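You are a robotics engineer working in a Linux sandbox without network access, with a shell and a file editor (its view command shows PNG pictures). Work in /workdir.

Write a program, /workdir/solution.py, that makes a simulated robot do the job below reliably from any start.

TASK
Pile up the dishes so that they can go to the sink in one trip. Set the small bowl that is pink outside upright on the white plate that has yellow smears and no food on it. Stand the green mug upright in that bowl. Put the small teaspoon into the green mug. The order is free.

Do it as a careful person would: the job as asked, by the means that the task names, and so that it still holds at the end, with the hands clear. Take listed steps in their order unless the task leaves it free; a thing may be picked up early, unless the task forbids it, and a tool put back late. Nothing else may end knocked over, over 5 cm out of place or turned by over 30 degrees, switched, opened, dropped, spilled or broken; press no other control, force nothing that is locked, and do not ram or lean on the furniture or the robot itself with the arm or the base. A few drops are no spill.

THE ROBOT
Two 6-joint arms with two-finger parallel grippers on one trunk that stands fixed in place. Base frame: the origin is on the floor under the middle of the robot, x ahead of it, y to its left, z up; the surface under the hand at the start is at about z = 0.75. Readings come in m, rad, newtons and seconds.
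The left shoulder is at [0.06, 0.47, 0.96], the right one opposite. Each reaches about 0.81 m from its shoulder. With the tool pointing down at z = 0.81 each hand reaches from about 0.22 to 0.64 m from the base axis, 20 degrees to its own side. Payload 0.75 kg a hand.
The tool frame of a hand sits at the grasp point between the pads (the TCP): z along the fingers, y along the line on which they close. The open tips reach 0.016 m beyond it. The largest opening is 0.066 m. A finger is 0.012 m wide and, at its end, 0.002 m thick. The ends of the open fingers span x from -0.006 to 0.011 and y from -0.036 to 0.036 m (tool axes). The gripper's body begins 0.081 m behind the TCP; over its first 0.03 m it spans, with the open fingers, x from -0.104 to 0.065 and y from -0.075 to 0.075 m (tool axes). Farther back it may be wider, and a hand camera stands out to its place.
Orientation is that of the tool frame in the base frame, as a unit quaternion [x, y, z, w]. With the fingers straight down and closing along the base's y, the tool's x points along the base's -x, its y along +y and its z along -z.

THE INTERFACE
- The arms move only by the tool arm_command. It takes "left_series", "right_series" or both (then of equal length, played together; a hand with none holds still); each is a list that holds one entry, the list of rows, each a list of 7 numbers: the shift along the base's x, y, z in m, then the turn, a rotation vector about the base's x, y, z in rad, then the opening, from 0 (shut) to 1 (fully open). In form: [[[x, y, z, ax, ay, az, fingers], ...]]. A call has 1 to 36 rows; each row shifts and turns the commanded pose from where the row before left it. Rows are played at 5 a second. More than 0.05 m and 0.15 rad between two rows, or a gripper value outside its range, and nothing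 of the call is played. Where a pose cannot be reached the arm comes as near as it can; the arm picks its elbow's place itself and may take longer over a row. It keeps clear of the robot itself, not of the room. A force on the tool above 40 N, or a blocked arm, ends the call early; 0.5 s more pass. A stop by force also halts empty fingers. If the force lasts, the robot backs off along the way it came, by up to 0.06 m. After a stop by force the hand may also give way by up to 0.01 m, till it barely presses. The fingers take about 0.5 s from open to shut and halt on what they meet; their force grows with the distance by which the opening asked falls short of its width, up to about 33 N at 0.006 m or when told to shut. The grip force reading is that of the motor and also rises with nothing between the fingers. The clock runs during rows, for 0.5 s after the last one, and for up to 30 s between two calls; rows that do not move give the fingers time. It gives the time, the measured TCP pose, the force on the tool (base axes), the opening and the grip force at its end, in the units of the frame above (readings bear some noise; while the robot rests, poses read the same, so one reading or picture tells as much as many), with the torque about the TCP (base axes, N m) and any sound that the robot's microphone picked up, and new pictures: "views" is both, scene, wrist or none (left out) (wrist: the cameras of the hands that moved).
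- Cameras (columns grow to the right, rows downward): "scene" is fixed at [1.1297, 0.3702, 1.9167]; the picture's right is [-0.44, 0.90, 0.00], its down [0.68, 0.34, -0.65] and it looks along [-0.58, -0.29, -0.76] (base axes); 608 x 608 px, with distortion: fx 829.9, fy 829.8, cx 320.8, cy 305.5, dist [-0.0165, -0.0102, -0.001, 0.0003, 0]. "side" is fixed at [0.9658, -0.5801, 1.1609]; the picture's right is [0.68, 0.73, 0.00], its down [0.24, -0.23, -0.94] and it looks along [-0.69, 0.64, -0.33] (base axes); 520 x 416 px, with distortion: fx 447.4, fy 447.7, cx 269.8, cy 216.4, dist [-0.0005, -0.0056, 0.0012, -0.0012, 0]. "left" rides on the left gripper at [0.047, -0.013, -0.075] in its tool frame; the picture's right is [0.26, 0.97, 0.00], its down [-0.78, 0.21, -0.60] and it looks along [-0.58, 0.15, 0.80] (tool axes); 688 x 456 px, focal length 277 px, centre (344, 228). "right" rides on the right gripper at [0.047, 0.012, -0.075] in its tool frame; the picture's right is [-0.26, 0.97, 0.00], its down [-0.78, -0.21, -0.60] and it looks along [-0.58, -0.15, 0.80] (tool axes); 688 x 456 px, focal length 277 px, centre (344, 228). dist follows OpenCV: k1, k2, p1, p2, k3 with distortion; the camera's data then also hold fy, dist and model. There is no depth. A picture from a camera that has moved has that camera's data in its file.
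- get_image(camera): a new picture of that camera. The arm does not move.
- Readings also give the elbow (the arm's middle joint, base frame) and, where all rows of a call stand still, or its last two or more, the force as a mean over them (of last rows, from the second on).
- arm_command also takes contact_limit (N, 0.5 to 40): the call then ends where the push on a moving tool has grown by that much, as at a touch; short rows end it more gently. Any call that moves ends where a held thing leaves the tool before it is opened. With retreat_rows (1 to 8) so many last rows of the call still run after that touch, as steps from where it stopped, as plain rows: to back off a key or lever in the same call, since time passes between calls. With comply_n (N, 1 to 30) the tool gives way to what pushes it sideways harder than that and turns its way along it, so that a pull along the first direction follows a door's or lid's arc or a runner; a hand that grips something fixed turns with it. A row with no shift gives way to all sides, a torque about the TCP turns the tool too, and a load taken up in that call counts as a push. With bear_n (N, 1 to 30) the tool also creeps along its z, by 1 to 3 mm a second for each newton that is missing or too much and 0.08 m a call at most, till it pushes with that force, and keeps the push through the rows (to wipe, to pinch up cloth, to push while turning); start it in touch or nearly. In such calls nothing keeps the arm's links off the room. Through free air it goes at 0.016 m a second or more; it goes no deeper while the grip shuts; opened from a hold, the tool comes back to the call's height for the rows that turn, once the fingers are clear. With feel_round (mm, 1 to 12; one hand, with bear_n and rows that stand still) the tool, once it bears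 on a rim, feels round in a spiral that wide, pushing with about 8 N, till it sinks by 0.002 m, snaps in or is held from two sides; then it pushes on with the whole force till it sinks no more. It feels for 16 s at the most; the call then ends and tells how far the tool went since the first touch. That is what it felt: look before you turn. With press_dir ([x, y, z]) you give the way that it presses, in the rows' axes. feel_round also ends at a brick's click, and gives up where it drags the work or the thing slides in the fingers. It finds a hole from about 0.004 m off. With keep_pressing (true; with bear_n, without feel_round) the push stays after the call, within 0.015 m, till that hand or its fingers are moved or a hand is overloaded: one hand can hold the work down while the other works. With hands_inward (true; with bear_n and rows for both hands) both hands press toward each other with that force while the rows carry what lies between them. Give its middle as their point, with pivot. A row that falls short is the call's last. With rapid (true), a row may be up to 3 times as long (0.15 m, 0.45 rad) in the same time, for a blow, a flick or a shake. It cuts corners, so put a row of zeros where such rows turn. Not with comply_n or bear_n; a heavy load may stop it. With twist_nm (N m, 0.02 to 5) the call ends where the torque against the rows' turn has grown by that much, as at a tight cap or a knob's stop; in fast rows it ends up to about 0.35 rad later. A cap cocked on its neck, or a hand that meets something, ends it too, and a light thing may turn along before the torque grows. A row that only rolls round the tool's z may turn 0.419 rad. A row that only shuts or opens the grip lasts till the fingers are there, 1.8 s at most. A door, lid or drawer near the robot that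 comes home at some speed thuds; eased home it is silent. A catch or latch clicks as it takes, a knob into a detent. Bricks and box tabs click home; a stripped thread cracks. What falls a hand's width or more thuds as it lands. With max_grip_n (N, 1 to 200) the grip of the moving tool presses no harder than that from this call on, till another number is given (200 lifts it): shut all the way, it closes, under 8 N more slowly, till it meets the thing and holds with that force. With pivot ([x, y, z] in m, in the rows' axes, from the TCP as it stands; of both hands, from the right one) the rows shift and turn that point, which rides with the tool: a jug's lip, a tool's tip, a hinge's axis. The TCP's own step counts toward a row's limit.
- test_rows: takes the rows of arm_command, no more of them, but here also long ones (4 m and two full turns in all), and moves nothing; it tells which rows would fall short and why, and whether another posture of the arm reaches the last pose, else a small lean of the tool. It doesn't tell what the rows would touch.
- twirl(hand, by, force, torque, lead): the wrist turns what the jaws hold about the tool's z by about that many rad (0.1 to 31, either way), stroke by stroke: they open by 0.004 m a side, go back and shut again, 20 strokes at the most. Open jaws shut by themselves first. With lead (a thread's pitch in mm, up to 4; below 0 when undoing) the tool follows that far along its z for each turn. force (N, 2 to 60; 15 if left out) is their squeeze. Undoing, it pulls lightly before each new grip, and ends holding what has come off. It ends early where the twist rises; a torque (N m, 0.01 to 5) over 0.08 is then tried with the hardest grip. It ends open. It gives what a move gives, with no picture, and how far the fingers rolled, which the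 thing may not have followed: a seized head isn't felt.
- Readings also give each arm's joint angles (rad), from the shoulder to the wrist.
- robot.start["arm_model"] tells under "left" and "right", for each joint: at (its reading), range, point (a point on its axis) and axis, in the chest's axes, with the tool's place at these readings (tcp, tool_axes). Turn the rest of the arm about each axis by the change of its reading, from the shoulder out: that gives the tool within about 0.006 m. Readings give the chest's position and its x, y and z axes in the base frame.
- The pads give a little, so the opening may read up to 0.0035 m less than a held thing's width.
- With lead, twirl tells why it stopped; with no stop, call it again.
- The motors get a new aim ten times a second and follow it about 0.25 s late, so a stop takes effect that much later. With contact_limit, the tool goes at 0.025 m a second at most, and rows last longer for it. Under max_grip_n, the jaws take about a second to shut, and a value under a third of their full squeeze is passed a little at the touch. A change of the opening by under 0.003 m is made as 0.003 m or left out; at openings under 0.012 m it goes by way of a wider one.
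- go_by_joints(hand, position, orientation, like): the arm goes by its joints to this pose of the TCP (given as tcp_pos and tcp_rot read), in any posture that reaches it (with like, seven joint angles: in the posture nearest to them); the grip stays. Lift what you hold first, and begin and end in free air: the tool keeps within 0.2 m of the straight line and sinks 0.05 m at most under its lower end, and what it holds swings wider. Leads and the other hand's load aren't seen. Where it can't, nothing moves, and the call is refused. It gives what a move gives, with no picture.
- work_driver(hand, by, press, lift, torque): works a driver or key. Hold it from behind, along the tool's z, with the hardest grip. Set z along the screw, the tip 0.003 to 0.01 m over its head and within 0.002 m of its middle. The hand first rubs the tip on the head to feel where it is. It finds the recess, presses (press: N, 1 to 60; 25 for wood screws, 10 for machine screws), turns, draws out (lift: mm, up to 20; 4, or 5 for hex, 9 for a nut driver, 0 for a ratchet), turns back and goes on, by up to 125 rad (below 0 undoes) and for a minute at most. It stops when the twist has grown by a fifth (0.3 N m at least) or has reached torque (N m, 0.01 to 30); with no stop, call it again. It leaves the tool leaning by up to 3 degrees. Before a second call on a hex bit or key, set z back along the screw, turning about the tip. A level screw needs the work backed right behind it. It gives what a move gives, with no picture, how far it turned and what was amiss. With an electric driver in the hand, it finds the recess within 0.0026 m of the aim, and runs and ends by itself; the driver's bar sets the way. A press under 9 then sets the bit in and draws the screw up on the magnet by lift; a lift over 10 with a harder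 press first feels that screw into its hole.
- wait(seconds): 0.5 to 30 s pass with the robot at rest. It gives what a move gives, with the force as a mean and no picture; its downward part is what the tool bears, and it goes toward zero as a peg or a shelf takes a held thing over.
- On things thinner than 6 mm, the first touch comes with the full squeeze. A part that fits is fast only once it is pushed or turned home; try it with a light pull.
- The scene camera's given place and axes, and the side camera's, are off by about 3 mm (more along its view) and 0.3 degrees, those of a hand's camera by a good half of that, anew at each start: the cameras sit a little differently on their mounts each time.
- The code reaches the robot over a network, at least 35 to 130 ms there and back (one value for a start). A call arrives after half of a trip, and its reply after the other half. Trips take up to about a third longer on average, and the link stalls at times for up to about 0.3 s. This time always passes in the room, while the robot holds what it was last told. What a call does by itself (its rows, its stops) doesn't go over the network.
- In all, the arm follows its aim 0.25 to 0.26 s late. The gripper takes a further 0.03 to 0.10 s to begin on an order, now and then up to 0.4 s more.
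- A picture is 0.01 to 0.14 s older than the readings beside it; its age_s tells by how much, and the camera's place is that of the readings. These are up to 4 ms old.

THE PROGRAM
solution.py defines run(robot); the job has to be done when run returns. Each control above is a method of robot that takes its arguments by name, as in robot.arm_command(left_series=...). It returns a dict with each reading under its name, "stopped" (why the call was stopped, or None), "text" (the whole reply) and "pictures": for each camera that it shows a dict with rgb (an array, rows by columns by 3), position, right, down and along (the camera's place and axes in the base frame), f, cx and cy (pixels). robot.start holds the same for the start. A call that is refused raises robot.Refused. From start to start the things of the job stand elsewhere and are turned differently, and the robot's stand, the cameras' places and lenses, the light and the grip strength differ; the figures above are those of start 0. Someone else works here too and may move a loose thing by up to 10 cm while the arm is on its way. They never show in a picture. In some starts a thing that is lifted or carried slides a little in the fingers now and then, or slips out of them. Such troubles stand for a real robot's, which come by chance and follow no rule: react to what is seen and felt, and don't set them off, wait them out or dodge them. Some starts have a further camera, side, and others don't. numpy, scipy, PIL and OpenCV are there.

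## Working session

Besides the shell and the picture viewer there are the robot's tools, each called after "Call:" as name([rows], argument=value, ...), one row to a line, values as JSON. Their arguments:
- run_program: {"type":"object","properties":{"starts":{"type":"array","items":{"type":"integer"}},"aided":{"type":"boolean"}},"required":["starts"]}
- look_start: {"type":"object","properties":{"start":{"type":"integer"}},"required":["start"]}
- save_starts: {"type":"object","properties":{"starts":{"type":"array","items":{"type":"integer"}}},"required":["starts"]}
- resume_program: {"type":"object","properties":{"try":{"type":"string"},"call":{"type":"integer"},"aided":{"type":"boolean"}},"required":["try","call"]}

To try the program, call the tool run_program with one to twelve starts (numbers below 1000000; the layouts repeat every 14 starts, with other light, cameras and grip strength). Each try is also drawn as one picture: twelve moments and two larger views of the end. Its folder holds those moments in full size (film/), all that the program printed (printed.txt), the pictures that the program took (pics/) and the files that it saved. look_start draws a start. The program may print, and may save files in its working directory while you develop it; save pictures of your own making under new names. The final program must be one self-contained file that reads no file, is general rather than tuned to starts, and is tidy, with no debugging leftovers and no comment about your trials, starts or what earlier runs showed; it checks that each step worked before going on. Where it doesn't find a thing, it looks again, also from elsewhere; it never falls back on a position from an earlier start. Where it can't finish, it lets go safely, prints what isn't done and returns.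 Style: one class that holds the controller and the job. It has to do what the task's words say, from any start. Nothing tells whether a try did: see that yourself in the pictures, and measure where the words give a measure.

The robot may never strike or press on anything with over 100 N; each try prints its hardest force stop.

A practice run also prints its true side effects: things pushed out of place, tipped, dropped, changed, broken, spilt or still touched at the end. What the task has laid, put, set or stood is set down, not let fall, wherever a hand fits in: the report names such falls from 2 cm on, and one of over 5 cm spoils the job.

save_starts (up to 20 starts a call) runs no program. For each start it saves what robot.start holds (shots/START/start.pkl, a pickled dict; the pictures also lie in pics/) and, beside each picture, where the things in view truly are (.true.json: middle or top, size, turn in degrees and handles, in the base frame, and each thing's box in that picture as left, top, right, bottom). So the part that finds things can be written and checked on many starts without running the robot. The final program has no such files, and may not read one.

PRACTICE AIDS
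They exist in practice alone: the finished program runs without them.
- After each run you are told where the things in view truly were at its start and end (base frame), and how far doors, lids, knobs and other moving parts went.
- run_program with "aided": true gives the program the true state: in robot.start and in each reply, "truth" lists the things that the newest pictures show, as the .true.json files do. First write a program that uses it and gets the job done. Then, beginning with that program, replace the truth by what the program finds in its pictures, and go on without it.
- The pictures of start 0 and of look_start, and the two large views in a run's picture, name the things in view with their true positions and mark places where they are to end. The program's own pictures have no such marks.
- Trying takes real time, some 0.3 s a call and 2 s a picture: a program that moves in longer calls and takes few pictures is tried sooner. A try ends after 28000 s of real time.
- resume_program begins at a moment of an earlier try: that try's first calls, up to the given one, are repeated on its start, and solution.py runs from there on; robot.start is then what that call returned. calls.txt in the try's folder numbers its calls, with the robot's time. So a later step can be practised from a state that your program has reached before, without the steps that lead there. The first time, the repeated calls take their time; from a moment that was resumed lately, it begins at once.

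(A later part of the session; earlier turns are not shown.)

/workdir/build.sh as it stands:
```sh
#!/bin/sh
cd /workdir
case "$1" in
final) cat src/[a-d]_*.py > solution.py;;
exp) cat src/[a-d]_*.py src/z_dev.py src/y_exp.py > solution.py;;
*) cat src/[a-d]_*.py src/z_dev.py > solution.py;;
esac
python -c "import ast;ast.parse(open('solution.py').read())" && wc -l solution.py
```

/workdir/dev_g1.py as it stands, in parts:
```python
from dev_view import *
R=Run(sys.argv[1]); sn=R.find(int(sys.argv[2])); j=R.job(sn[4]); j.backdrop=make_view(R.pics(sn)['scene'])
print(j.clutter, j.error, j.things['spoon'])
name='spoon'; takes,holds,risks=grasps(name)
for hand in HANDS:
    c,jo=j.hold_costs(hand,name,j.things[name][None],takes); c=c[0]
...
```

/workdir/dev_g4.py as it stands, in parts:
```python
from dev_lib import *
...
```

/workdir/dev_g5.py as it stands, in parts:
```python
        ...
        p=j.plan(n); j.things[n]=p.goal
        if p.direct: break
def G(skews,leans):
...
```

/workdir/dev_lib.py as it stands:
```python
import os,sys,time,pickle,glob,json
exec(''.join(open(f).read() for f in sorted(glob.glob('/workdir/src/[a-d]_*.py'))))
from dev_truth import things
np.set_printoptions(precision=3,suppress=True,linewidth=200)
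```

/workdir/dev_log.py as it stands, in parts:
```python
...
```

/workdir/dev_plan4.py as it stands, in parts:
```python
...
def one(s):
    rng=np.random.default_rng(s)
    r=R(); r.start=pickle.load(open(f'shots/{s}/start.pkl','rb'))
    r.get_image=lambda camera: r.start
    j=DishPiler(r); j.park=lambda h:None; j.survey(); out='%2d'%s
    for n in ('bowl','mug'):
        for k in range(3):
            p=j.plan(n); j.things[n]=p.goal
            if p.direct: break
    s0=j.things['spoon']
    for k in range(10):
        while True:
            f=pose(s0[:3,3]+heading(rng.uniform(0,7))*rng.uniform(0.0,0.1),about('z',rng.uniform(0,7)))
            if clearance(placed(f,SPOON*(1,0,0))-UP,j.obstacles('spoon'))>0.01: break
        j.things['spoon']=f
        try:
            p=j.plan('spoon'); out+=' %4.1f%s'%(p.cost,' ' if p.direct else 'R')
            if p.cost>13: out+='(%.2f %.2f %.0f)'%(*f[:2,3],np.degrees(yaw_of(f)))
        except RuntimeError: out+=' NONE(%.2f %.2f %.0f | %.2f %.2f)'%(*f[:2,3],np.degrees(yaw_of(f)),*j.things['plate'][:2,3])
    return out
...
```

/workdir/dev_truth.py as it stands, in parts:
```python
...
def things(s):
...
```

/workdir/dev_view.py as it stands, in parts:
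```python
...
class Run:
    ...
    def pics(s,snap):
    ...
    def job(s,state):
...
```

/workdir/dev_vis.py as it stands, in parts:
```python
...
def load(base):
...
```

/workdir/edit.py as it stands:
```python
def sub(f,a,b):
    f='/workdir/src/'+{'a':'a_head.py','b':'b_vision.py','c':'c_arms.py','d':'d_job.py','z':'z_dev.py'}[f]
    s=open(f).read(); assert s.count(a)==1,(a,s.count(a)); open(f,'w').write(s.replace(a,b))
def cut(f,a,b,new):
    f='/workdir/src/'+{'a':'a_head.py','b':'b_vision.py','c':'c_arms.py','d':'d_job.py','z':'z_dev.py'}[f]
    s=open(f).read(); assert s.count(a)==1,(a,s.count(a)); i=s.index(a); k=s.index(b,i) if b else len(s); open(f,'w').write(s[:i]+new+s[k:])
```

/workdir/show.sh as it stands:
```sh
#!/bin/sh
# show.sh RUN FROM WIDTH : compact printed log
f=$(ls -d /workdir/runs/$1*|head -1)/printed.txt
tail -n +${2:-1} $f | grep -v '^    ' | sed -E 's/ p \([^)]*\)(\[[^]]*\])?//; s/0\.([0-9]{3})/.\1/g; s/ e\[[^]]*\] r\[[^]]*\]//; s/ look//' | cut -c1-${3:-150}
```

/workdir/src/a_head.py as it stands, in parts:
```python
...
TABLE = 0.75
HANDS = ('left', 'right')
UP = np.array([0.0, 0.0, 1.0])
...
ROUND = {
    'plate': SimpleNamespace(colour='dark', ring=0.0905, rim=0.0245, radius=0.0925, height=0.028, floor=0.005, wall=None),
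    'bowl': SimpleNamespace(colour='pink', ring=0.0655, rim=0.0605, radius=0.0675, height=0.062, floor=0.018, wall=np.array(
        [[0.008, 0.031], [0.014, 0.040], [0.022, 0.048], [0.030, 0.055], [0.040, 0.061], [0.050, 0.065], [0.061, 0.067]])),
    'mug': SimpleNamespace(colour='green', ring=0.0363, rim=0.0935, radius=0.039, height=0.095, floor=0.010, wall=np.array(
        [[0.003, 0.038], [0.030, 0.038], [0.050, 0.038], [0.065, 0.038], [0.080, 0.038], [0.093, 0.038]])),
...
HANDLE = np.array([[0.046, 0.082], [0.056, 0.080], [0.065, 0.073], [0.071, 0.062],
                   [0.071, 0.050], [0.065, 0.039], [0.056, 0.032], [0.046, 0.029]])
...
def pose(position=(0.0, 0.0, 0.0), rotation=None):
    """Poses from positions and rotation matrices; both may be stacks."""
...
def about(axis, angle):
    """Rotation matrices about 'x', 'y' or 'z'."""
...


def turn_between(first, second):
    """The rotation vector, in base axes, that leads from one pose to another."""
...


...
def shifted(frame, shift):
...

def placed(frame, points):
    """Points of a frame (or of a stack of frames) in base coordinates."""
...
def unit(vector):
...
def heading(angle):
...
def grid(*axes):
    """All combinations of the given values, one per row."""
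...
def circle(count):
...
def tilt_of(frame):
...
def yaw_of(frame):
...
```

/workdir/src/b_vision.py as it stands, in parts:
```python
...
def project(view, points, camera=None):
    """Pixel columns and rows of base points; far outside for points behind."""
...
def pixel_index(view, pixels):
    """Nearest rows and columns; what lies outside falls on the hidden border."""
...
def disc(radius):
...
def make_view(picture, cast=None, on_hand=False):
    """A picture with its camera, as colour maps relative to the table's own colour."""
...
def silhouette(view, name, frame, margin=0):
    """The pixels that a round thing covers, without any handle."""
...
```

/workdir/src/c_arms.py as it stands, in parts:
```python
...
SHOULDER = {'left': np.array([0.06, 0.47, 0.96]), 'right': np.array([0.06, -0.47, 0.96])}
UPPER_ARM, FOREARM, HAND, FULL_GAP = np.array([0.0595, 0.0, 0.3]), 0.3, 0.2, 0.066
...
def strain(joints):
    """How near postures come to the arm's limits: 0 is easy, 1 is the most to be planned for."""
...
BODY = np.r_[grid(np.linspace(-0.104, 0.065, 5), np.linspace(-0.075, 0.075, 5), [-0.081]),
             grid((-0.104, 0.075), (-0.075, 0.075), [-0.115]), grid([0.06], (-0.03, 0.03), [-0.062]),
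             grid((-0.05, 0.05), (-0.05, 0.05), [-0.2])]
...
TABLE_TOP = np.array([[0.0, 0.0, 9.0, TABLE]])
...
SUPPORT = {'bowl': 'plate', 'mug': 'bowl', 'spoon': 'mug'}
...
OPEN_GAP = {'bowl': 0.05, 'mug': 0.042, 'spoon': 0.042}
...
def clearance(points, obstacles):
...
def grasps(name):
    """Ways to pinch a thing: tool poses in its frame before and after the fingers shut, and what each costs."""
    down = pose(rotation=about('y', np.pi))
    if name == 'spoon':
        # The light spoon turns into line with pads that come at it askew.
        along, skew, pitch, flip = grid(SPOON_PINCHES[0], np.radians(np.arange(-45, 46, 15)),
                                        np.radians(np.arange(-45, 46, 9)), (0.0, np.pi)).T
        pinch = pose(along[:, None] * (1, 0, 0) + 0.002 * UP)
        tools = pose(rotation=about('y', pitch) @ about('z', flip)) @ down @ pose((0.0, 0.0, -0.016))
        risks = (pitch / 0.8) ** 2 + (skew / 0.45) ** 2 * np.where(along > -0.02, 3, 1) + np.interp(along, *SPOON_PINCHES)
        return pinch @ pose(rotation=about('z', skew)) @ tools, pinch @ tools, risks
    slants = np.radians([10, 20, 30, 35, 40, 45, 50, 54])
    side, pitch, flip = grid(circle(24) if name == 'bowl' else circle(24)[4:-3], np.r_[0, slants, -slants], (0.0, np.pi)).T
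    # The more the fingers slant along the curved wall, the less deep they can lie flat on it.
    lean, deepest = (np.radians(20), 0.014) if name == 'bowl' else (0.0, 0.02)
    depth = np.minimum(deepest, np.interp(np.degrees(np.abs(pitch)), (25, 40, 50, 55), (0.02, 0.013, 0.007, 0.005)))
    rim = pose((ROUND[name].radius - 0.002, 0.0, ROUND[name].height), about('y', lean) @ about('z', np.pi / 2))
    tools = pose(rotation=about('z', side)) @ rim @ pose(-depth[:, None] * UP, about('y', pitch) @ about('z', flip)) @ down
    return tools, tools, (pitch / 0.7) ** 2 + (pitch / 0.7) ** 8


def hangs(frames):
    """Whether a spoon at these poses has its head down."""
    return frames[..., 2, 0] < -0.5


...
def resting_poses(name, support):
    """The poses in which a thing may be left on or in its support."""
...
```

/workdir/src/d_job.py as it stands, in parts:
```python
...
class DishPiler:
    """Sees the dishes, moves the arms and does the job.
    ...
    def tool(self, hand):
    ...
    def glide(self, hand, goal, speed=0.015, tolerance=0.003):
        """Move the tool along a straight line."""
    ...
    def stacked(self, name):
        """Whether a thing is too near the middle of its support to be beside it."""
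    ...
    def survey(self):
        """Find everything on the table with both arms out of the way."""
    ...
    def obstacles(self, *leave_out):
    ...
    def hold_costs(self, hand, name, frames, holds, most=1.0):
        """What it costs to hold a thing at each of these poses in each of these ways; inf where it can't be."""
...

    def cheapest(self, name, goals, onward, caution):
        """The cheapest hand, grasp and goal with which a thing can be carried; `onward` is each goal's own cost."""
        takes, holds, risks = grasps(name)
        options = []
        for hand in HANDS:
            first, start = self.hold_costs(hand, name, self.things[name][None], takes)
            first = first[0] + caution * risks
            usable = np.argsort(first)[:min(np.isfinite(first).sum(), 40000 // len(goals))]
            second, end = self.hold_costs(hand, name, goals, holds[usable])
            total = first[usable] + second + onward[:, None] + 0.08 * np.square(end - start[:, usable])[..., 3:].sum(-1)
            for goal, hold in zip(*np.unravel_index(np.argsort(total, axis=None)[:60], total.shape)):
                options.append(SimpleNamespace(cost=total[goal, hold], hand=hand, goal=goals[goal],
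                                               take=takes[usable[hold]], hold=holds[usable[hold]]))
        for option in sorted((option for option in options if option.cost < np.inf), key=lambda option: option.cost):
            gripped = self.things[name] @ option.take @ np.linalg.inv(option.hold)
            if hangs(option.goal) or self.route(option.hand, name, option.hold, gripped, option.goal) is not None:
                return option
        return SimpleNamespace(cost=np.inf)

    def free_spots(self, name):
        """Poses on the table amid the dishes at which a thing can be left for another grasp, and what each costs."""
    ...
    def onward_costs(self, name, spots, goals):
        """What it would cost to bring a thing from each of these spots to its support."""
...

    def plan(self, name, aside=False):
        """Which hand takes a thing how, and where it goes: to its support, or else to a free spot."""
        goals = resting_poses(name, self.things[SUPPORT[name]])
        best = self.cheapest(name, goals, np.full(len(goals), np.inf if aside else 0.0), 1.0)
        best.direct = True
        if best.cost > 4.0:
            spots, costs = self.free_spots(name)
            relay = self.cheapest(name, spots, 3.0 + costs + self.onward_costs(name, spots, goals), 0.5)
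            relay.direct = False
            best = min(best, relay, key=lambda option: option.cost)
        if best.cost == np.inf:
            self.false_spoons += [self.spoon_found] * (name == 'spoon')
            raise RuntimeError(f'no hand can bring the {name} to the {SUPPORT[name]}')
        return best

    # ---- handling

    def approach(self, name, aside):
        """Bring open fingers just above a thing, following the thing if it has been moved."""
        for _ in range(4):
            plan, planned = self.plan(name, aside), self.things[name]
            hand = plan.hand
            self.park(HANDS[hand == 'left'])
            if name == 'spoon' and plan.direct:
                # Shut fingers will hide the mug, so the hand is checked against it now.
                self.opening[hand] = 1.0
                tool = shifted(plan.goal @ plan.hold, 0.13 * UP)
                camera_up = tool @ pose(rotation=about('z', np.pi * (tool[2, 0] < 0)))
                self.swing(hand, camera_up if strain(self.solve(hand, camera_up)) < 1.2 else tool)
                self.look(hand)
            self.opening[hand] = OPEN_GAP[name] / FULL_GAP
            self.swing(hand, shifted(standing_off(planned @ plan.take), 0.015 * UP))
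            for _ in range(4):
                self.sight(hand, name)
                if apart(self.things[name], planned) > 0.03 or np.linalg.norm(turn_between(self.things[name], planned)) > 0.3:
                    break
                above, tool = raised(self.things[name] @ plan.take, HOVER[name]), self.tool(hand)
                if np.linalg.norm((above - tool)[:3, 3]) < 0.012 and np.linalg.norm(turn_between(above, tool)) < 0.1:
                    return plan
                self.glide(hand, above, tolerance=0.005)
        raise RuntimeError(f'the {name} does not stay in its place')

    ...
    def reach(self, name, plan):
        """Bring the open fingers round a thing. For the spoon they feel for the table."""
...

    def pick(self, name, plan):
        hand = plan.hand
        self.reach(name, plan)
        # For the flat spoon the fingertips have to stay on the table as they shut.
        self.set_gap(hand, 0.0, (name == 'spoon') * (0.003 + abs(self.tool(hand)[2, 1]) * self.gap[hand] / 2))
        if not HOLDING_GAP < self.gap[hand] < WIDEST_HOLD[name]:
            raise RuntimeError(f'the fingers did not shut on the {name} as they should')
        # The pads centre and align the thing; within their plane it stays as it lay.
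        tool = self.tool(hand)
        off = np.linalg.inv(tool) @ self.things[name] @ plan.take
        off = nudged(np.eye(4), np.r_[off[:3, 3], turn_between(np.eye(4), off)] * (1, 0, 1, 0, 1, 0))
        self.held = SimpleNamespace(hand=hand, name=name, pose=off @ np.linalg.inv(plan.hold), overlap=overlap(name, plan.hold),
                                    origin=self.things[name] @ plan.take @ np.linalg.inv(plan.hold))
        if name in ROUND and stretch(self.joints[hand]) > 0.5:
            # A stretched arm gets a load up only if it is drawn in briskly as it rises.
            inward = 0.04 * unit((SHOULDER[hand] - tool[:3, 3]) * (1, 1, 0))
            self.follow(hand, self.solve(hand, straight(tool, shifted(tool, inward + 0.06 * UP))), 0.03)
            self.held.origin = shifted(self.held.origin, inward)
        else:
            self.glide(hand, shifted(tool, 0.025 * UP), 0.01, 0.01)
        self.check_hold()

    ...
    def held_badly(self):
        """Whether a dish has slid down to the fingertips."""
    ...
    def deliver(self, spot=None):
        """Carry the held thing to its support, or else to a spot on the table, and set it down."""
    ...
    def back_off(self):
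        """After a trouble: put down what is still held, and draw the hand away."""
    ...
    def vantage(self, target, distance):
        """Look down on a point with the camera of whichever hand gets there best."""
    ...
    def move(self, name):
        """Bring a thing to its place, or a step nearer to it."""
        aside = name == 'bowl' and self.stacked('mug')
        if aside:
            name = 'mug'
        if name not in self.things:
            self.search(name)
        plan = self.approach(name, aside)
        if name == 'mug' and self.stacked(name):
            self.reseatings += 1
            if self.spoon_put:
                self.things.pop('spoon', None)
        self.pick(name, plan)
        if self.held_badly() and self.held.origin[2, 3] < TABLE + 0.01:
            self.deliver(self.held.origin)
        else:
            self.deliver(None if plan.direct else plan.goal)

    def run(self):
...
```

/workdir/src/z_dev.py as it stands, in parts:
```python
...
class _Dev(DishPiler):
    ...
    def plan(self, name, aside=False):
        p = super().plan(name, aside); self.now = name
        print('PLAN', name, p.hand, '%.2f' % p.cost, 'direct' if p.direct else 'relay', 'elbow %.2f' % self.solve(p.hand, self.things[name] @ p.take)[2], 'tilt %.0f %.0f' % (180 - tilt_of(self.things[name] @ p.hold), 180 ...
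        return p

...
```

```bash
cd /workdir && ./show.sh 028_start113 1 150 | sed -n '/^35 /,/^77 /p'; python dev_log.py 028_start113 56 76 | cut -c1-200
```

```text
35 55s SURVEY m (.626 -.056 .750 t0)[37 25 0 T0] b (.354 -.150 .755 t0)[7 3 0 T0] s (.624 -.233 .750 t0)[11 4 0 T0]
UNDONE ['mug', 'spoon']
PLAN mug right 4.59 direct elbow 1.00 tilt 45 45 
38 62s r S:bmp W:m g.0424 m (.626 -.056 .750 t0)[37 25 0 T0]
41 64s r S:bmp W:m g.0424 m (.626 -.056 .750 t0)[37 25 0 T0]
45 68s r S:bmp W:m g.0424 m (.626 -.056 .750 t0)[8 2 0 T0]
Trouble: the fingers do not get round the mug
51 82s SURVEY m (.626 -.056 .750 t0)[7 3 0 T0] b (.355 -.150 .755 t0)[8 3 0 T0] s (.624 -.233 .750 t0)[11 4 0 T0]
UNDONE ['mug', 'spoon']
PLAN mug right 2.68 direct elbow 1.04 tilt 40 40 
54 88s r S:bmp W:m g.0424 m (.626 -.056 .750 t0)[7 3 1 T0]
57 90s r S:bmp W:m g.0424 m (.625 -.056 .750 t0)[7 3 0 T0]
61 94s r S:bmp W:m g.0424 m (.626 -.056 .750 t0)[8 3 0 T0]
64 SLIDE mug [ 4. 16. 15.] g.0113 T26 z.811
66 100s r S:bmp W:m g.0113 m* (.632 -.046 .770 t9)[9 -2 2 T13]
67 STOPPED stopped in row 21 (right hand): the force on the tool passed its limit
67 SLIDE mug [  1. -16.   4.] g.0046 T5 z.812
68 STOPPED stopped in row 3 (right hand): the force on the tool passed its limit 
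69 STOPPED stopped in row 3 (right hand): the force on the tool passed its limit 
70 STOPPED stopped in row 5 (right hand): the force on the tool passed its limit 
71 STOPPED stopped in row 5 (right hand): the force on the tool passed its limit 
72 STOPPED stopped in row 11 (right hand): the held thing left the tool; the comm
72 SLIDE mug [ 6.  9. 50.] g.0000 T0 z.797
Trouble: the right arm was stopped: stopped in row 11 (right hand): the held thing left the tool; the commanded pose is now the measured one
77 125s SURVEY m (.565 -.041 .750 t0)[8 2 0 T0] b (.354 -.150 .755 t0)[7 3 0 T0] s (.624 -.233 .750 t0)[11 4 0 T0]
58 r 3 d [ -3   0 -14] q [ 0.57  0.85  0.98  0.54  0.75 -0.76] p [ 0.582 -0.049  0.886] F [5 3 4] g0.0424 
59 r 8 d [  2  -4 -41] q [ 0.57  0.9   1.02  0.61  0.68 -0.84] p [ 0.582 -0.052  0.848] F [7 4 4] g0.0424 
62 r 5 d [0 0 0] q [ 0.56  0.9   1.03  0.61  0.66 -0.84] p [ 0.584 -0.054  0.846] F [2 1 4] g0.0057 
63 r 5 d [ 3  2 51] q [ 0.56  0.89  1.    0.55  0.73 -0.77] p [ 0.581 -0.056  0.853] F [ -3  -3 -12] g0.0054 
64 r 3 d [ 1  2 15] q [ 0.56  0.86  1.01  0.59  0.71 -0.82] p [ 0.584 -0.052  0.875] F [25 15 -8] g0.0113 
67 r 24 d [-43  -3  10] q [ 0.6   0.98  0.71  0.37  0.98 -0.6 ] p [ 0.581 -0.04   0.876] F [-31 -20  -5] g0.0046 stopped in row 21 
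68 r 30 d [-273 -107   81] q [ 0.6   0.98  0.72  0.37  0.97 -0.6 ] p [ 0.58  -0.04   0.875] F [8 6 2] g0.0046 stopped in row 3 (
69 r 30 d [-272 -109   82] q [ 0.6   0.96  0.74  0.37  0.97 -0.6 ] p [ 0.579 -0.042  0.878] F [-18 -12  -2] g0.0046 stopped in row 3 (
70 r 30 d [-271 -106   80] q [ 0.6   0.95  0.76  0.38  0.97 -0.61] p [ 0.578 -0.044  0.88 ] F [-29 -20  -4] g0.0046 stopped in row 5 (
71 r 29 d [-269 -105   76] q [ 0.6   0.93  0.79  0.39  0.95 -0.62] p [ 0.575 -0.044  0.881] F [-29 -20  -4] g0.0046 stopped in row 5 (
72 r 28 d [-266 -105   75] q [ 0.61  0.68  1.18  0.49  0.83 -0.8 ] p [ 0.525 -0.063  0.907] F [-9 -5 -2] g0.0000 stopped in row 11 
73 r 2 d [0 0 0] q [ 0.61  0.68  1.18  0.48  0.83 -0.8 ] p [ 0.525 -0.063  0.907] F [-8 -5 -2] g0.0000 
74 r 5 d [0 0 0] q [ 0.61  0.68  1.18  0.48  0.84 -0.8 ] p [ 0.525 -0.063  0.908] F [ 1 -1  1] g0.0300 
75 r 8 d [-2  2 78] q [ 0.61  0.63  1.07  0.44  0.97 -0.72] p [ 0.526 -0.062  0.966] F [-3 -3 -9] g0.0300 
76 r 22 d [-278 -411  106] q [ 0.01 -0.56  1.93 -0.01  1.75  0.  ] p [ 0.251 -0.47   1.106] F [11  1  7] g0.0300 
```

```bash
cd /workdir && python dev_view.py 028_start113 35 38 41 45
```

```text
(no output)
```

View /workdir/viz/a.png

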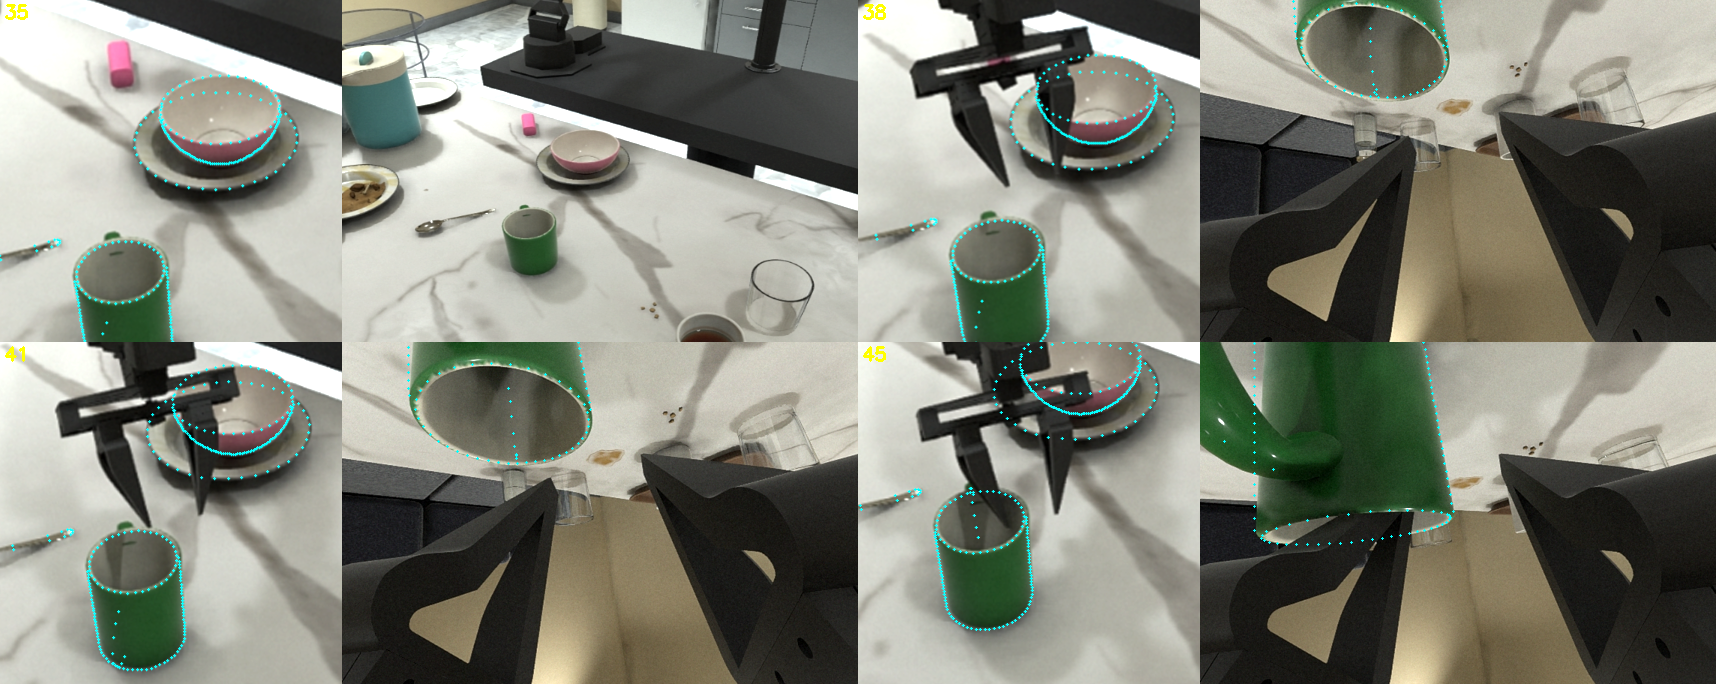

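```bash
cd /workdir && cat > dev_g6.py <<'EOF'
from dev_view import *
cases=[]
for d in sorted(glob.glob('runs/*/log.pkl')):
    tag=d.split('/')[1]
    if int(tag[:3]) not in (14,15,16,17,25,28): continue
    R=Run(tag)
    for sn in R.looks:
        kind,hand,n,before,after,T=sn
        if kind=='survey' and 'mug' in after['things'] and 'mug' in T and T['mug']['tilt']<20:
            key=(tag,tuple(np.round(T['mug']['centre'],2)))
            if any(c[0]==key for c in cases): continue
            j=R.job(after); v=make_view(R.pics(sn)['scene'])
            cases.append((key,SimpleNamespace(**{k:getattr(v,k) for k in ('camera','fx','fy','cx','cy','dist','clear')},open_to={'green':v.open_to['green']},painted={'green':v.painted['green']}),j.things['mug'],T['mug']['yaw'],j.stacked('mug')))
nrm=unit(HANDLE-(0.046,0.056))
def ev(view,frame,H,m=2):
    points = placed(frame @ pose(rotation=about('z', circle(72))), np.insert(H, 1, 0.0, axis=1))
    index = pixel_index(view, project(view, points))
    slack = int(np.clip(0.003 * view.fx / np.linalg.norm(view.camera[:3, 3] - points[0, 0]), 1, 8))
    telling = view.open_to['green'] & ~silhouette(view, 'mug', frame, m * slack)
    green = cv2.dilate((view.painted['green'] & telling).astype(np.uint8), disc(slack))
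    return (telling[index] * (2.0 * green[index] - 1)).mean(-1)
for nm,H,m in (('now',HANDLE,2),('now m1',HANDLE,1),('out3',HANDLE+0.003*nrm,2),('both3',np.r_[HANDLE,HANDLE+0.003*nrm],2),('both4',np.r_[HANDLE,HANDLE+0.004*nrm],2),('both5',np.r_[HANDLE,HANDLE+0.005*nrm],2),('both4 m1',np.r_[HANDLE,HANDLE+0.004*nrm],1)):
    E=[]
    for key,v,f,yaw,st in cases:
        votes=ev(v,f,H,m); best=sum(np.roll(votes, s) for s in (-1,0,0,1)).argmax()
        E.append((np.degrees(yaw_of(f)+circle(72)[best])-yaw+180)%360-180)
    E=np.abs(E); print(nm,len(E),'med %.1f'%np.median(E),'>15:',(E>15).sum(),'>40:',[(c[0][0][1:3]+c[0][0][9:],int(c[4]),int(e)) for c,e in zip(cases,E) if e>40])
EOF
python dev_g6.py
```

```text
now 165 med 2.3 >15: 7 >40: [('25102', 0, 135), ('25106', 0, 139), ('28113', 0, 154)]
now m1 165 med 2.0 >15: 5 >40: [('25106', 0, 139), ('2598', 1, 136), ('28113', 0, 154)]
out3 165 med 2.5 >15: 8 >40: [('1555', 1, 151), ('25102', 0, 135), ('25106', 0, 139), ('28113', 1, 124)]
both3 165 med 2.4 >15: 8 >40: [('1555', 1, 151), ('25102', 0, 135), ('25106', 0, 139), ('28113', 1, 124)]
both4 165 med 2.3 >15: 8 >40: [('1555', 1, 156), ('25106', 0, 139), ('2598', 1, 136), ('28113', 0, 159), ('28113', 1, 124)]
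both5 165 med 2.0 >15: 8 >40: [('1555', 1, 161), ('25106', 0, 144), ('2598', 1, 131), ('28113', 1, 124)]
both4 m1 165 med 2.0 >15: 5 >40: [('1448', 1, 135), ('2598', 1, 136), ('28113', 1, 124)]
```

```bash
cd /workdir && cat >> dev_g6.py <<'EOF'
rows=[]
for key,v,f,yaw,st in cases:
    votes=ev(v,f,HANDLE,2); best=sum(np.roll(votes, s) for s in (-1,0,0,1)).argmax()
    if not st: rows.append((round(votes[best],2),int(abs((np.degrees(yaw_of(f)+circle(72)[best])-yaw+180)%360-180))))
print(len(rows),[(float(a),b) for a,b in sorted(rows)[:40]])
EOF
python dev_g6.py | tail -1
```

```text
83 [(0.0, 0), (0.0, 3), (0.0, 3), (0.0, 3), (0.0, 11), (0.0, 16), (0.0, 26), (0.0, 38), (0.0, 135), (0.0, 139), (0.0, 154), (0.12, 0), (0.12, 1), (0.12, 1), (0.12, 2), (0.12, 5), (0.25, 0), (0.25, 1), (0.25, 1), (0.25, 1), (0.25, 1), (0.25, 1), (0.38, 0), (0.38, 1), (0.38, 1), (0.38, 4), (0.5, 0), (0.5, 0), (0.5, 0), (0.5, 0), (0.5, 0), (0.5, 1), (0.5, 1), (0.5, 1), (0.5, 1), (0.5, 1), (0.5, 2), (0.5, 3), (0.5, 3), (0.5, 6)]
```

```bash
cd /workdir && cat > /tmp/e1.py <<'EOF'
import sys; sys.path.insert(0,'/workdir')
from edit import *
sub('c', '''def hangs(frames):''', '''def rakes():
    """Tool poses in the spoon's frame at which the open fingers reach over it to the table, to draw it sideways."""
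    side, pitch, flip = grid(np.radians([-105, -90, -75, 75, 90, 105]), np.radians([18, 27, 36, 45]), (0.0, np.pi)).T
    tips = pose(0.033 * heading(side) + 0.002 * UP, about('z', side) @ about('y', np.pi - pitch) @ about('z', flip))
    return tips @ pose((0.0, 0.0, -0.016))


def hangs(frames):''')
cut('d', '    def plan(self, name, aside=False):', '    # ---- handling', '''    def raking(self, hand):
        """How a hand can draw the spoon toward its shoulder."""
        frame, takes = self.things['spoon'], rakes()
        inward = unit((SHOULDER[hand] - frame[:3, 3]) * (1, 1, 0))
        takes = takes[(frame @ takes)[:, :3, 2] @ inward < 0]
        goal = shifted(frame, 0.1 * inward)
        costs = 9.0 + self.hold_costs(hand, 'spoon', np.stack([frame, goal]), takes)[0].max(0)
        take = takes[costs.argmin()]
        return SimpleNamespace(way='rake', cost=costs.min(), hand=hand, goal=goal, take=take, hold=take)

    def plan(self, name, aside=False):
        """Which hand takes a thing how, and where it goes: directly to its support, or first to a better spot."""
        goals = resting_poses(name, self.things[SUPPORT[name]])
        options = [self.cheapest('direct', name, goals, np.full(len(goals), np.inf if aside else 0.0))]
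        if options[0].cost > 4.0:
            spots, costs = self.free_spots(name)
            options.append(self.cheapest('relay', name, spots, 3.0 + costs + self.onward_costs(name, spots, goals)))
            options += [self.raking(hand) for hand in HANDS if name == 'spoon']
        best = min(options, key=lambda option: option.cost)
        if best.cost == np.inf:
            self.false_spoons += [self.spoon_found] * (name == 'spoon')
            raise RuntimeError(f'no hand can bring the {name} to the {SUPPORT[name]}')
        return best

''')
sub('d', "    def cheapest(self, name, goals, onward, caution):", "    def cheapest(self, way, name, goals, onward):")
sub('d', "first = first[0] + caution * risks", "first = first[0] + risks * (1.0 if way == 'direct' else 0.5)")
sub('d', "options.append(SimpleNamespace(cost=total[goal, hold], hand=hand, goal=goals[goal],", "options.append(SimpleNamespace(way=way, cost=total[goal, hold], hand=hand, goal=goals[goal],")
sub('d', "if name == 'spoon' and plan.direct:", "if name == 'spoon' and plan.way == 'direct':")
sub('d', '''    def pick(self, name, plan):
        hand = plan.hand
        self.reach(name, plan)
''', '''    def rake(self, plan):
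        """Draw the spoon over the table to where it can be pinched."""
        shift = (plan.goal - self.things['spoon'])[:3, 3] * (1, 1, 0)
        self.glide(plan.hand, shifted(self.tool(plan.hand), shift + 0.002 * UP), 0.01, 0.02)
        self.things['spoon'] = plan.goal
        self.glide(plan.hand, shifted(self.tool(plan.hand), 0.05 * UP - 0.2 * shift), 0.012, 0.02)

    def pick(self, name, plan):
        hand = plan.hand
''')
sub('d', '''        plan = self.approach(name, aside)
''', '''        if name == 'mug' and self.handle_votes[0] < 0.1:
            self.vantage(self.things[name][:3, 3] + ROUND[name].height * UP, 0.2)
        plan = self.approach(name, aside)
''')
sub('d', '''        self.pick(name, plan)
        if self.held_badly() and self.held.origin[2, 3] < TABLE + 0.01:
            self.deliver(self.held.origin)
        else:
            self.deliver(None if plan.direct else plan.goal)
''', '''        self.reach(name, plan)
        if plan.way == 'rake':
            self.rake(plan)
            return
        self.pick(name, plan)
        if self.held_badly() and self.held.origin[2, 3] < TABLE + 0.01:
            self.deliver(self.held.origin)
        else:
            self.deliver(plan.goal if plan.way == 'relay' else None)
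''')
sub('z', "'direct' if p.direct else 'relay'", "p.way")
EOF
python /tmp/e1.py && ./build.sh && sed -i "s/p.direct/(p.way=='direct')/g" dev_plan*.py dev_g1.py dev_g4.py dev_g5.py && sed -i "s/' ' if (p.way=='direct') else 'R'/{'direct':' ','relay':'R','rake':'K'}[p.way]/; s/if p.cost>13:/if p.way=='rake' or p.cost>12:/" dev_plan4.py && python dev_plan4.py 28 30 31 32 33 34 40 41
```

```text
1694 solution.py
28 NONE(0.73 -0.13 -53 | 0.29 -0.05) 14.3R(0.65 -0.10 132) 16.7R(0.74 -0.12 -146)  4.7   0.9   7.0R  2.3   7.2R 16.6R(0.70 -0.06 -168)  1.6 
30  1.4   1.6   7.2R  6.1R  8.4R 11.4   1.5   1.5   1.5  13.9K(0.64 -0.10 128)
31  9.0R  2.3   1.7   1.8   6.5R  8.9R  2.3   5.3  13.3R(0.67 -0.15 -83) 12.4R(0.70 -0.23 130)
32  7.9R  4.8   5.1R  2.1   1.4   5.5R  5.5R  3.4   5.1   6.9R
33  4.8  11.7R  4.9   2.5   1.6   0.9   5.9R NONE(0.70 -0.06 119 | 0.38 -0.11)  3.7   6.7 
34  7.8   2.9   7.4R 15.8R(0.64 -0.03 -88)  2.1   3.6   3.5   3.3   2.2   2.1 
40  1.2   8.6   6.7R  1.6   1.4  NONE(0.65 -0.09 -49 | 0.30 -0.07)  2.3   6.8R  8.7R  9.7 
41  4.3  10.0R  3.7   1.3   4.6R  1.9   6.4R  3.2   1.6   3.4 
```

```bash
cd /workdir && cat > dev_g7.py <<'EOF'
from dev_lib import *
class R: pass
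s=int(sys.argv[1]); r=R(); r.start=pickle.load(open(f'shots/{s}/start.pkl','rb'))
r.get_image=lambda camera: r.start
j=DishPiler(r); j.park=lambda h:None; j.survey()
for n in ('bowl','mug'):
    for k in range(3):
        p=j.plan(n); j.things[n]=p.goal
        if p.way=='direct': break
x,y,a=map(float,sys.argv[2:5]); f=j.things['spoon']=pose((x,y,TABLE),about('z',np.radians(a)))
hand='right'; takes=rakes(); inward = unit((SHOULDER[hand] - f[:3, 3]) * (1, 1, 0)); takes = takes[(f @ takes)[:, :3, 2] @ inward < 0]
fr=np.stack([shifted(f,d*inward) for d in (0,0.05,0.1)])
c,jo=j.hold_costs(hand,'spoon',fr,takes); tools=fr[:,None]@takes
room=clearance(placed(tools,BODY),np.r_[j.obstacles('spoon'),TABLE_TOP])
for i in range(8,16): print('%.0f'%(180-tilt_of(takes[i])),c[:,i],strain(jo[:,i]),room[:,i],jo[0,i],jo[2,i,4])
EOF
python dev_g7.py 40 0.65 -0.09 -49; python dev_g7.py 28 0.73 -0.13 -53
```

```text
18 [  inf   inf 0.543] [2.023 2.02  0.   ] [0.058 0.058 0.058] [ 0.565  1.313  0.311  0.05   1.207 -0.161] 0.9099776067456982
18 [inf inf inf] [2.023 2.02  1.321] [0.062 0.062 0.062] [0.565 1.313 0.311 0.05  1.207 2.981] 0.9099776067456982
27 [ inf 4.46 0.  ] [2.177 0.748 0.   ] [0.044 0.044 0.044] [ 0.558  1.333  0.311  0.083  1.033 -0.184] 0.6064437630620366
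27 [inf inf inf] [2.177 1.27  1.186] [0.041 0.041 0.041] [0.558 1.333 0.311 0.083 1.033 2.958] 0.6064437630620366
36 [  inf 0.522 1.438] [2.406 0.275 0.834] [0.03 0.03 0.03] [ 0.55   1.363  0.311  0.129  0.85  -0.22 ] 0.33317062961271193
36 [  inf   inf 3.099] [2.406 1.059 0.834] [0.019 0.019 0.019] [0.55  1.363 0.311 0.129 0.85  2.922] 0.33317062961271193
45 [inf inf inf] [1.174 1.114 1.457] [0.015 0.015 0.015] [ 0.543  1.203  0.714  0.276  0.462 -0.371] 0.1338548799079121
45 [inf inf inf] [1.174 1.114 1.457] [-0.003 -0.003 -0.003] [0.543 1.203 0.714 0.276 0.462 2.771] 0.1338548799079121
18 [inf inf inf] [2.026 2.023 2.02 ] [0.042 0.029 0.029] [ 0.461  1.313  0.311  0.061  1.209 -0.197] 1.209841236261444
18 [inf inf inf] [2.026 2.023 2.02 ] [0.017 0.017 0.017] [0.461 1.313 0.311 0.061 1.209 2.945] 1.209841236261444
27 [  inf   inf 7.031] [2.169 2.177 0.744] [0.034 0.014 0.014] [ 0.453  1.332  0.311  0.101  1.037 -0.224] 0.845152486602667
27 [inf inf inf] [2.169 2.177 1.176] [ 0.006 -0.004 -0.004] [0.453 1.332 0.311 0.101 1.037 2.918] 0.845152486602667
36 [inf inf inf] [2.38  2.406 0.25 ] [ 0.019 -0.002 -0.003] [ 0.445  1.359  0.311  0.156  0.859 -0.266] 0.5200295966045696
36 [inf inf inf] [2.38  2.406 0.923] [ 0.002 -0.016 -0.007] [0.445 1.359 0.311 0.156 0.859 2.876] 0.5200295966045696
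45 [inf inf inf] [2.659 1.188 1.053] [-0.    -0.005 -0.011] [ 0.436  1.396  0.311  0.237  0.675 -0.336] 0.26293094286700036
45 [inf inf inf] [2.659 1.188 1.053] [-0.013 -0.019 -0.01 ] [0.436 1.396 0.311 0.237 0.675 2.806] 0.26293094286700036
```

```bash
cd /workdir && cat > /tmp/e1.py <<'EOF'
import sys; sys.path.insert(0,'/workdir')
from edit import *
cut('c', 'def rakes():', 'def hangs(frames):', '')
cut('d', '    def raking(self, hand):', '    def plan(self', '')
sub('d', '''            options += [self.raking(hand) for hand in HANDS if name == 'spoon']
''', '')
cut('d', '    def rake(self, plan):', '    def pick(self', '')
sub('d', '''        if plan.way == 'rake':
            self.rake(plan)
            return
''', '')
sub('d', "or first to a better spot.", "or first to a free spot.")
sub('c', "np.radians(np.arange(-45, 46, 15)),", "np.radians(np.arange(-60, 61, 15)),")
sub('d', '''            self.opening[hand] = OPEN_GAP[name] / FULL_GAP
''', '''            skew = np.linalg.norm(turn_between(plan.hold, plan.take))
            self.opening[hand] = max(OPEN_GAP[name], 0.03 / np.cos(skew)) / FULL_GAP
''')
EOF
python /tmp/e1.py && cat > src/y_exp.py <<'EOF'

_grasps = grasps
def grasps(name):
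    t, h, r = _grasps(name)
    k = np.linalg.norm(turn_between(h, t), axis=1) > 1.0
    return t[k], h[k], r[k]


class _Exp(_Dev):
    def plan(self, name, aside=False):
        spots, costs = self.free_spots(name)
        p = self.cheapest('relay', name, spots, costs + self.noise.uniform(0, 1, len(costs)))
        self.now = name
        print('PLAN', p.hand, '%.2f' % p.cost, 'tilt %.0f' % (180 - tilt_of(p.take)), 'along %.0f skew %.0f' % (1000 * placed(p.hold, 0.016 * UP[None])[0, 0], np.degrees(turn_between(p.hold, p.take)[2])))
        return p

    def run(self):
        for k in range(3):
            try:
                self.survey(); self.noise = SimpleNamespace(uniform=lambda a, b, n: np.random.default_rng(k).uniform(a, b, n))
                self.move('spoon'); print('MOVED')
            except RuntimeError as e:
                print('Trouble:', e); self.back_off()


_Job = _Exp
EOF
./build.sh exp
```

```text
1693 solution.py
```

Call:
run_program(starts=[1,7,10,12], aided=true)

```text
start 1: the program crashed; ended at 127 s after 93 calls; force stops 0; side effects: none; picture: runs/029_start1/film.png
truly, at the start (base frame, m): small bowl middle [0.316, 0.138, 0.781], turned -136.0 degrees; curry plate middle [0.348, -0.159, 0.764], turned -64.0 degrees; mug middle [0.606, -0.073, 0.797], turned -130.0 degrees; teaspoon middle [0.613, -0.237, 0.757], turned -27.0 degrees; tumbler middle [0.53, 0.295, 0.796], turned -90.0 degrees; toothpick holder middle [0.279, -0.361, 0.764], turned -46.0 degrees; bread crumb middle [0.61, 0.15, 0.752], turned -90.0 degrees; bread crumb middle [0.617, 0.161, 0.752], turned 10.0 degrees; holder cap middle [0.255, -0.384, 0.764], turned -49.0 degrees; mug middle [0.665, 0.275, 0.797], turned 110.0 degrees
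truly, at the end (base frame, m): small bowl middle [0.316, 0.138, 0.781], turned -136.0 degrees; curry plate middle [0.348, -0.159, 0.764], turned -64.0 degrees; mug middle [0.606, -0.073, 0.797], turned -130.0 degrees; teaspoon middle [0.52, -0.269, 0.757], turned -163.0 degrees; chicken scrap middle [0.63, -0.432, 0.765], turned -117.0 degrees; chicken bone middle [0.645, -0.439, 0.766], turned -142.0 degrees; flatbread piece middle [0.665, -0.442, 0.758]; chicken scrap middle [0.672, -0.445, 0.765], turned -105.0 degrees; chicken scrap middle [0.651, -0.459, 0.767], turned -70.0 degrees; bread plate middle [0.675, -0.455, 0.764], turned -80.0 degrees; serving spoon middle [0.717, -0.457, 0.78], turned -125.0 degrees; toothpick holder middle [0.279, -0.361, 0.764], turned -46.0 degrees; holder cap middle [0.255, -0.384, 0.764], turned -49.0 degrees; water jug middle [0.46, -0.614, 0.859], turned 28.0 degrees; jug lid middle [0.482, -0.602, 0.97], turned 28.0 degrees; bread crumb middle [0.61, 0.15, 0.752], turned -90.0 degrees
                                                                                                                                                                                                                                                                                                                                                                                                                                                                                                                                                                                                                                                                                                                                                                                                                                                                                                                                                                                                                                                                                                                                                                                                                                                                                                                                                                                                         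                                                                                                                                                                                                                                                                                                                                                                                                                                                                                                                                                                                                            
TILTS {'b': 0, 'p': 0, 'm': 0, 's': 13}
END calls 93 clock 126.8 cpu 10
Traceback (most recent call last):
  File "solution.py", line 1667, in run
    _pickle.dump((spy.log, _Dev.snaps), open('log.pkl', 'wb'))
    ~~~~~~~~~~~~^^^^^^^^^^^^^^^^^^^^^^^^^^^^^^^^^^^^^^^^^^^^^^
AttributeError: Can't get local object '_Exp.run.<locals>.<lambda>'

start 7: the program crashed; ended at 138 s after 101 calls; force stops 0; side effects: none; picture: runs/029_start7/film.png
truly, at the start (base frame, m): small bowl middle [0.257, 0.155, 0.781], turned 169.0 degrees; curry plate middle [0.286, -0.118, 0.764], turned -103.0 degrees; mug middle [0.519, 0.141, 0.797], turned 76.0 degrees; teaspoon middle [0.576, -0.16, 0.757], turned -47.0 degrees; toothpick holder middle [0.279, -0.311, 0.764], turned -46.0 degrees; holder cap middle [0.254, -0.334, 0.764], turned -49.0 degrees; tumbler middle [0.53, 0.345, 0.796], turned -90.0 degrees; mug middle [0.665, 0.325, 0.797], turned 110.0 degrees
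truly, at the end (base frame, m): small bowl middle [0.257, 0.155, 0.781], turned 169.0 degrees; curry plate middle [0.286, -0.118, 0.764], turned -103.0 degrees; mug middle [0.519, 0.141, 0.797], turned 76.0 degrees; teaspoon middle [0.503, -0.156, 0.757], turned -109.0 degrees; chicken scrap middle [0.63, -0.382, 0.765], turned -117.0 degrees; chicken bone middle [0.645, -0.389, 0.766], turned -142.0 degrees; toothpick holder middle [0.279, -0.311, 0.764], turned -46.0 degrees; flatbread piece middle [0.665, -0.392, 0.758]; chicken scrap middle [0.672, -0.395, 0.765], turned -105.0 degrees; chicken scrap middle [0.651, -0.409, 0.767], turned -70.0 degrees; bread plate middle [0.675, -0.405, 0.764], turned -80.0 degrees; holder cap middle [0.254, -0.334, 0.764], turned -49.0 degrees; serving spoon middle [0.717, -0.407, 0.78], turned -125.0 degrees; salt shaker middle [0.86, 0.1, 0.794], turned -90.0 degrees; tumbler middle [0.53, 0.345, 0.796], turned -90.0 degrees; water jug middle [0.46, -0.564, 0.859], turned 28.0 degrees
                                                                                                                                                                                                                                                                                                                                                                                                                                                                                                                                                                                                                                                                                                                                                                                                                                                                                                                                                                                                                                                                                                                                                                                                                                                                                                                                                                                                            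                                                                                                                                                                                                                                                                                                                                                                                                                                                                                                                                                                                                        
TILTS {'b': 0, 'p': 0, 'm': 0, 's': 18}
END calls 101 clock 137.5 cpu 12
Traceback (most recent call last):
  File "solution.py", line 1667, in run
    _pickle.dump((spy.log, _Dev.snaps), open('log.pkl', 'wb'))
    ~~~~~~~~~~~~^^^^^^^^^^^^^^^^^^^^^^^^^^^^^^^^^^^^^^^^^^^^^^
AttributeError: Can't get local object '_Exp.run.<locals>.<lambda>'

start 10: the program crashed; ended at 185 s after 103 calls; force stops 9, the hardest at 40 N; side effects: none; picture: runs/029_start10/film.png
truly, at the start (base frame, m): small bowl middle [0.278, -0.033, 0.781], turned 32.0 degrees; curry plate middle [0.342, -0.304, 0.764], turned 53.0 degrees; mug middle [0.524, -0.231, 0.797], turned -90.0 degrees; teaspoon middle [0.616, -0.245, 0.757], turned 98.0 degrees; tumbler middle [0.53, 0.145, 0.796], turned -90.0 degrees; toothpick holder middle [0.279, -0.511, 0.764], turned -46.0 degrees
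truly, at the end (base frame, m): small bowl middle [0.278, -0.033, 0.781], turned 32.0 degrees; curry plate middle [0.342, -0.304, 0.764], turned 53.0 degrees; mug middle [0.519, -0.242, 0.797], turned -105.0 degrees; teaspoon middle [0.465, 0.003, 0.757], turned -112.0 degrees; bread crumb middle [0.598, -0.003, 0.752], turned 60.0 degrees; bread crumb middle [0.61, 0.0, 0.752], turned -90.0 degrees; tumbler middle [0.53, 0.145, 0.796], turned -90.0 degrees; bread crumb middle [0.617, 0.011, 0.752], turned 10.0 degrees; mug middle [0.665, 0.125, 0.797], turned 110.0 degrees; tumbler middle [0.835, 0.0, 0.796], turned -90.0 degrees; salt shaker middle [0.86, -0.1, 0.794], turned -90.0 degrees
                                                                                                                                                                                                                                                                                                                                                                                                                                                                                                                                                                                                                                                                                                                                                                                                                                                                                                                                                                                                                                                                                                                                                                                                                                                                                                                                                                                                                                                                                                                                                                                                                                                                                                                                                                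                                                                                                                                                                                                                                                    
TILTS {'b': 0, 'p': 0, 'm': 0, 's': 13}
END calls 103 clock 185.3 cpu 10
Traceback (most recent call last):
  File "solution.py", line 1667, in run
    _pickle.dump((spy.log, _Dev.snaps), open('log.pkl', 'wb'))
    ~~~~~~~~~~~~^^^^^^^^^^^^^^^^^^^^^^^^^^^^^^^^^^^^^^^^^^^^^^
AttributeError: Can't get local object '_Exp.run.<locals>.<lambda>'

start 12: the program crashed; ended at 139 s after 90 calls; force stops 0; side effects: none; picture: runs/029_start12/film.png
truly, at the start (base frame, m): small bowl middle [0.432, 0.154, 0.781], turned 103.0 degrees; curry plate middle [0.291, -0.086, 0.764], turned -72.0 degrees; mug middle [0.517, -0.064, 0.797], turned -84.0 degrees; teaspoon middle [0.653, -0.121, 0.757], turned -19.0 degrees; tumbler middle [0.53, 0.345, 0.796], turned -90.0 degrees; toothpick holder middle [0.279, -0.311, 0.764], turned -46.0 degrees; holder cap middle [0.254, -0.334, 0.764], turned -49.0 degrees; mug middle [0.665, 0.325, 0.797], turned 110.0 degrees
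truly, at the end (base frame, m): small bowl middle [0.432, 0.154, 0.781], turned 103.0 degrees; curry plate middle [0.291, -0.086, 0.764], turned -72.0 degrees; mug middle [0.517, -0.064, 0.797], turned -84.0 degrees; teaspoon middle [0.538, -0.245, 0.757], turned 74.0 degrees; chicken scrap middle [0.63, -0.382, 0.765], turned -117.0 degrees; chicken bone middle [0.645, -0.389, 0.766], turned -142.0 degrees; chicken scrap middle [0.651, -0.409, 0.767], turned -70.0 degrees; flatbread piece middle [0.665, -0.392, 0.758]; chicken scrap middle [0.672, -0.395, 0.765], turned -105.0 degrees; bread plate middle [0.675, -0.405, 0.764], turned -80.0 degrees; toothpick holder middle [0.279, -0.311, 0.764], turned -46.0 degrees; holder cap middle [0.254, -0.334, 0.764], turned -49.0 degrees; water jug middle [0.46, -0.564, 0.859], turned 28.0 degrees; jug lid middle [0.482, -0.552, 0.97], turned 28.0 degrees; tumbler middle [0.53, 0.345, 0.796], turned -90.0 degrees
                                                                                                                                                                                                                                                                                                                                                                                                                                                                                                                                                                                                                                                                                                                                                                                                                                                                                                                                                                                                                                                                                                                                                                                                                                                                                                                                                                                                                                                                                  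                                                                                                                                                                                                                                                                                                                                                                                                                                                                                                                                   
TILTS {'b': 0, 'p': 0, 'm': 0, 's': 18}
END calls 90 clock 138.9 cpu 10
Traceback (most recent call last):
  File "solution.py", line 1667, in run
    _pickle.dump((spy.log, _Dev.snaps), open('log.pkl', 'wb'))
    ~~~~~~~~~~~~^^^^^^^^^^^^^^^^^^^^^^^^^^^^^^^^^^^^^^^^^^^^^^
AttributeError: Can't get local object '_Exp.run.<locals>.<lambda>'
```

```bash
cd /workdir && for s in 1 7 10 12; do echo == $s; ./show.sh 029_start$s/ 1 120 2>/dev/null | grep -E 'PLAN|Trouble|STOPPED|SLIDE|MOVED|s\*' | awk '/s\*/{if(p)next;p=1} /PLAN/{p=0} {print}'; done
```

```text
== 1
== 7
== 10
== 12
```

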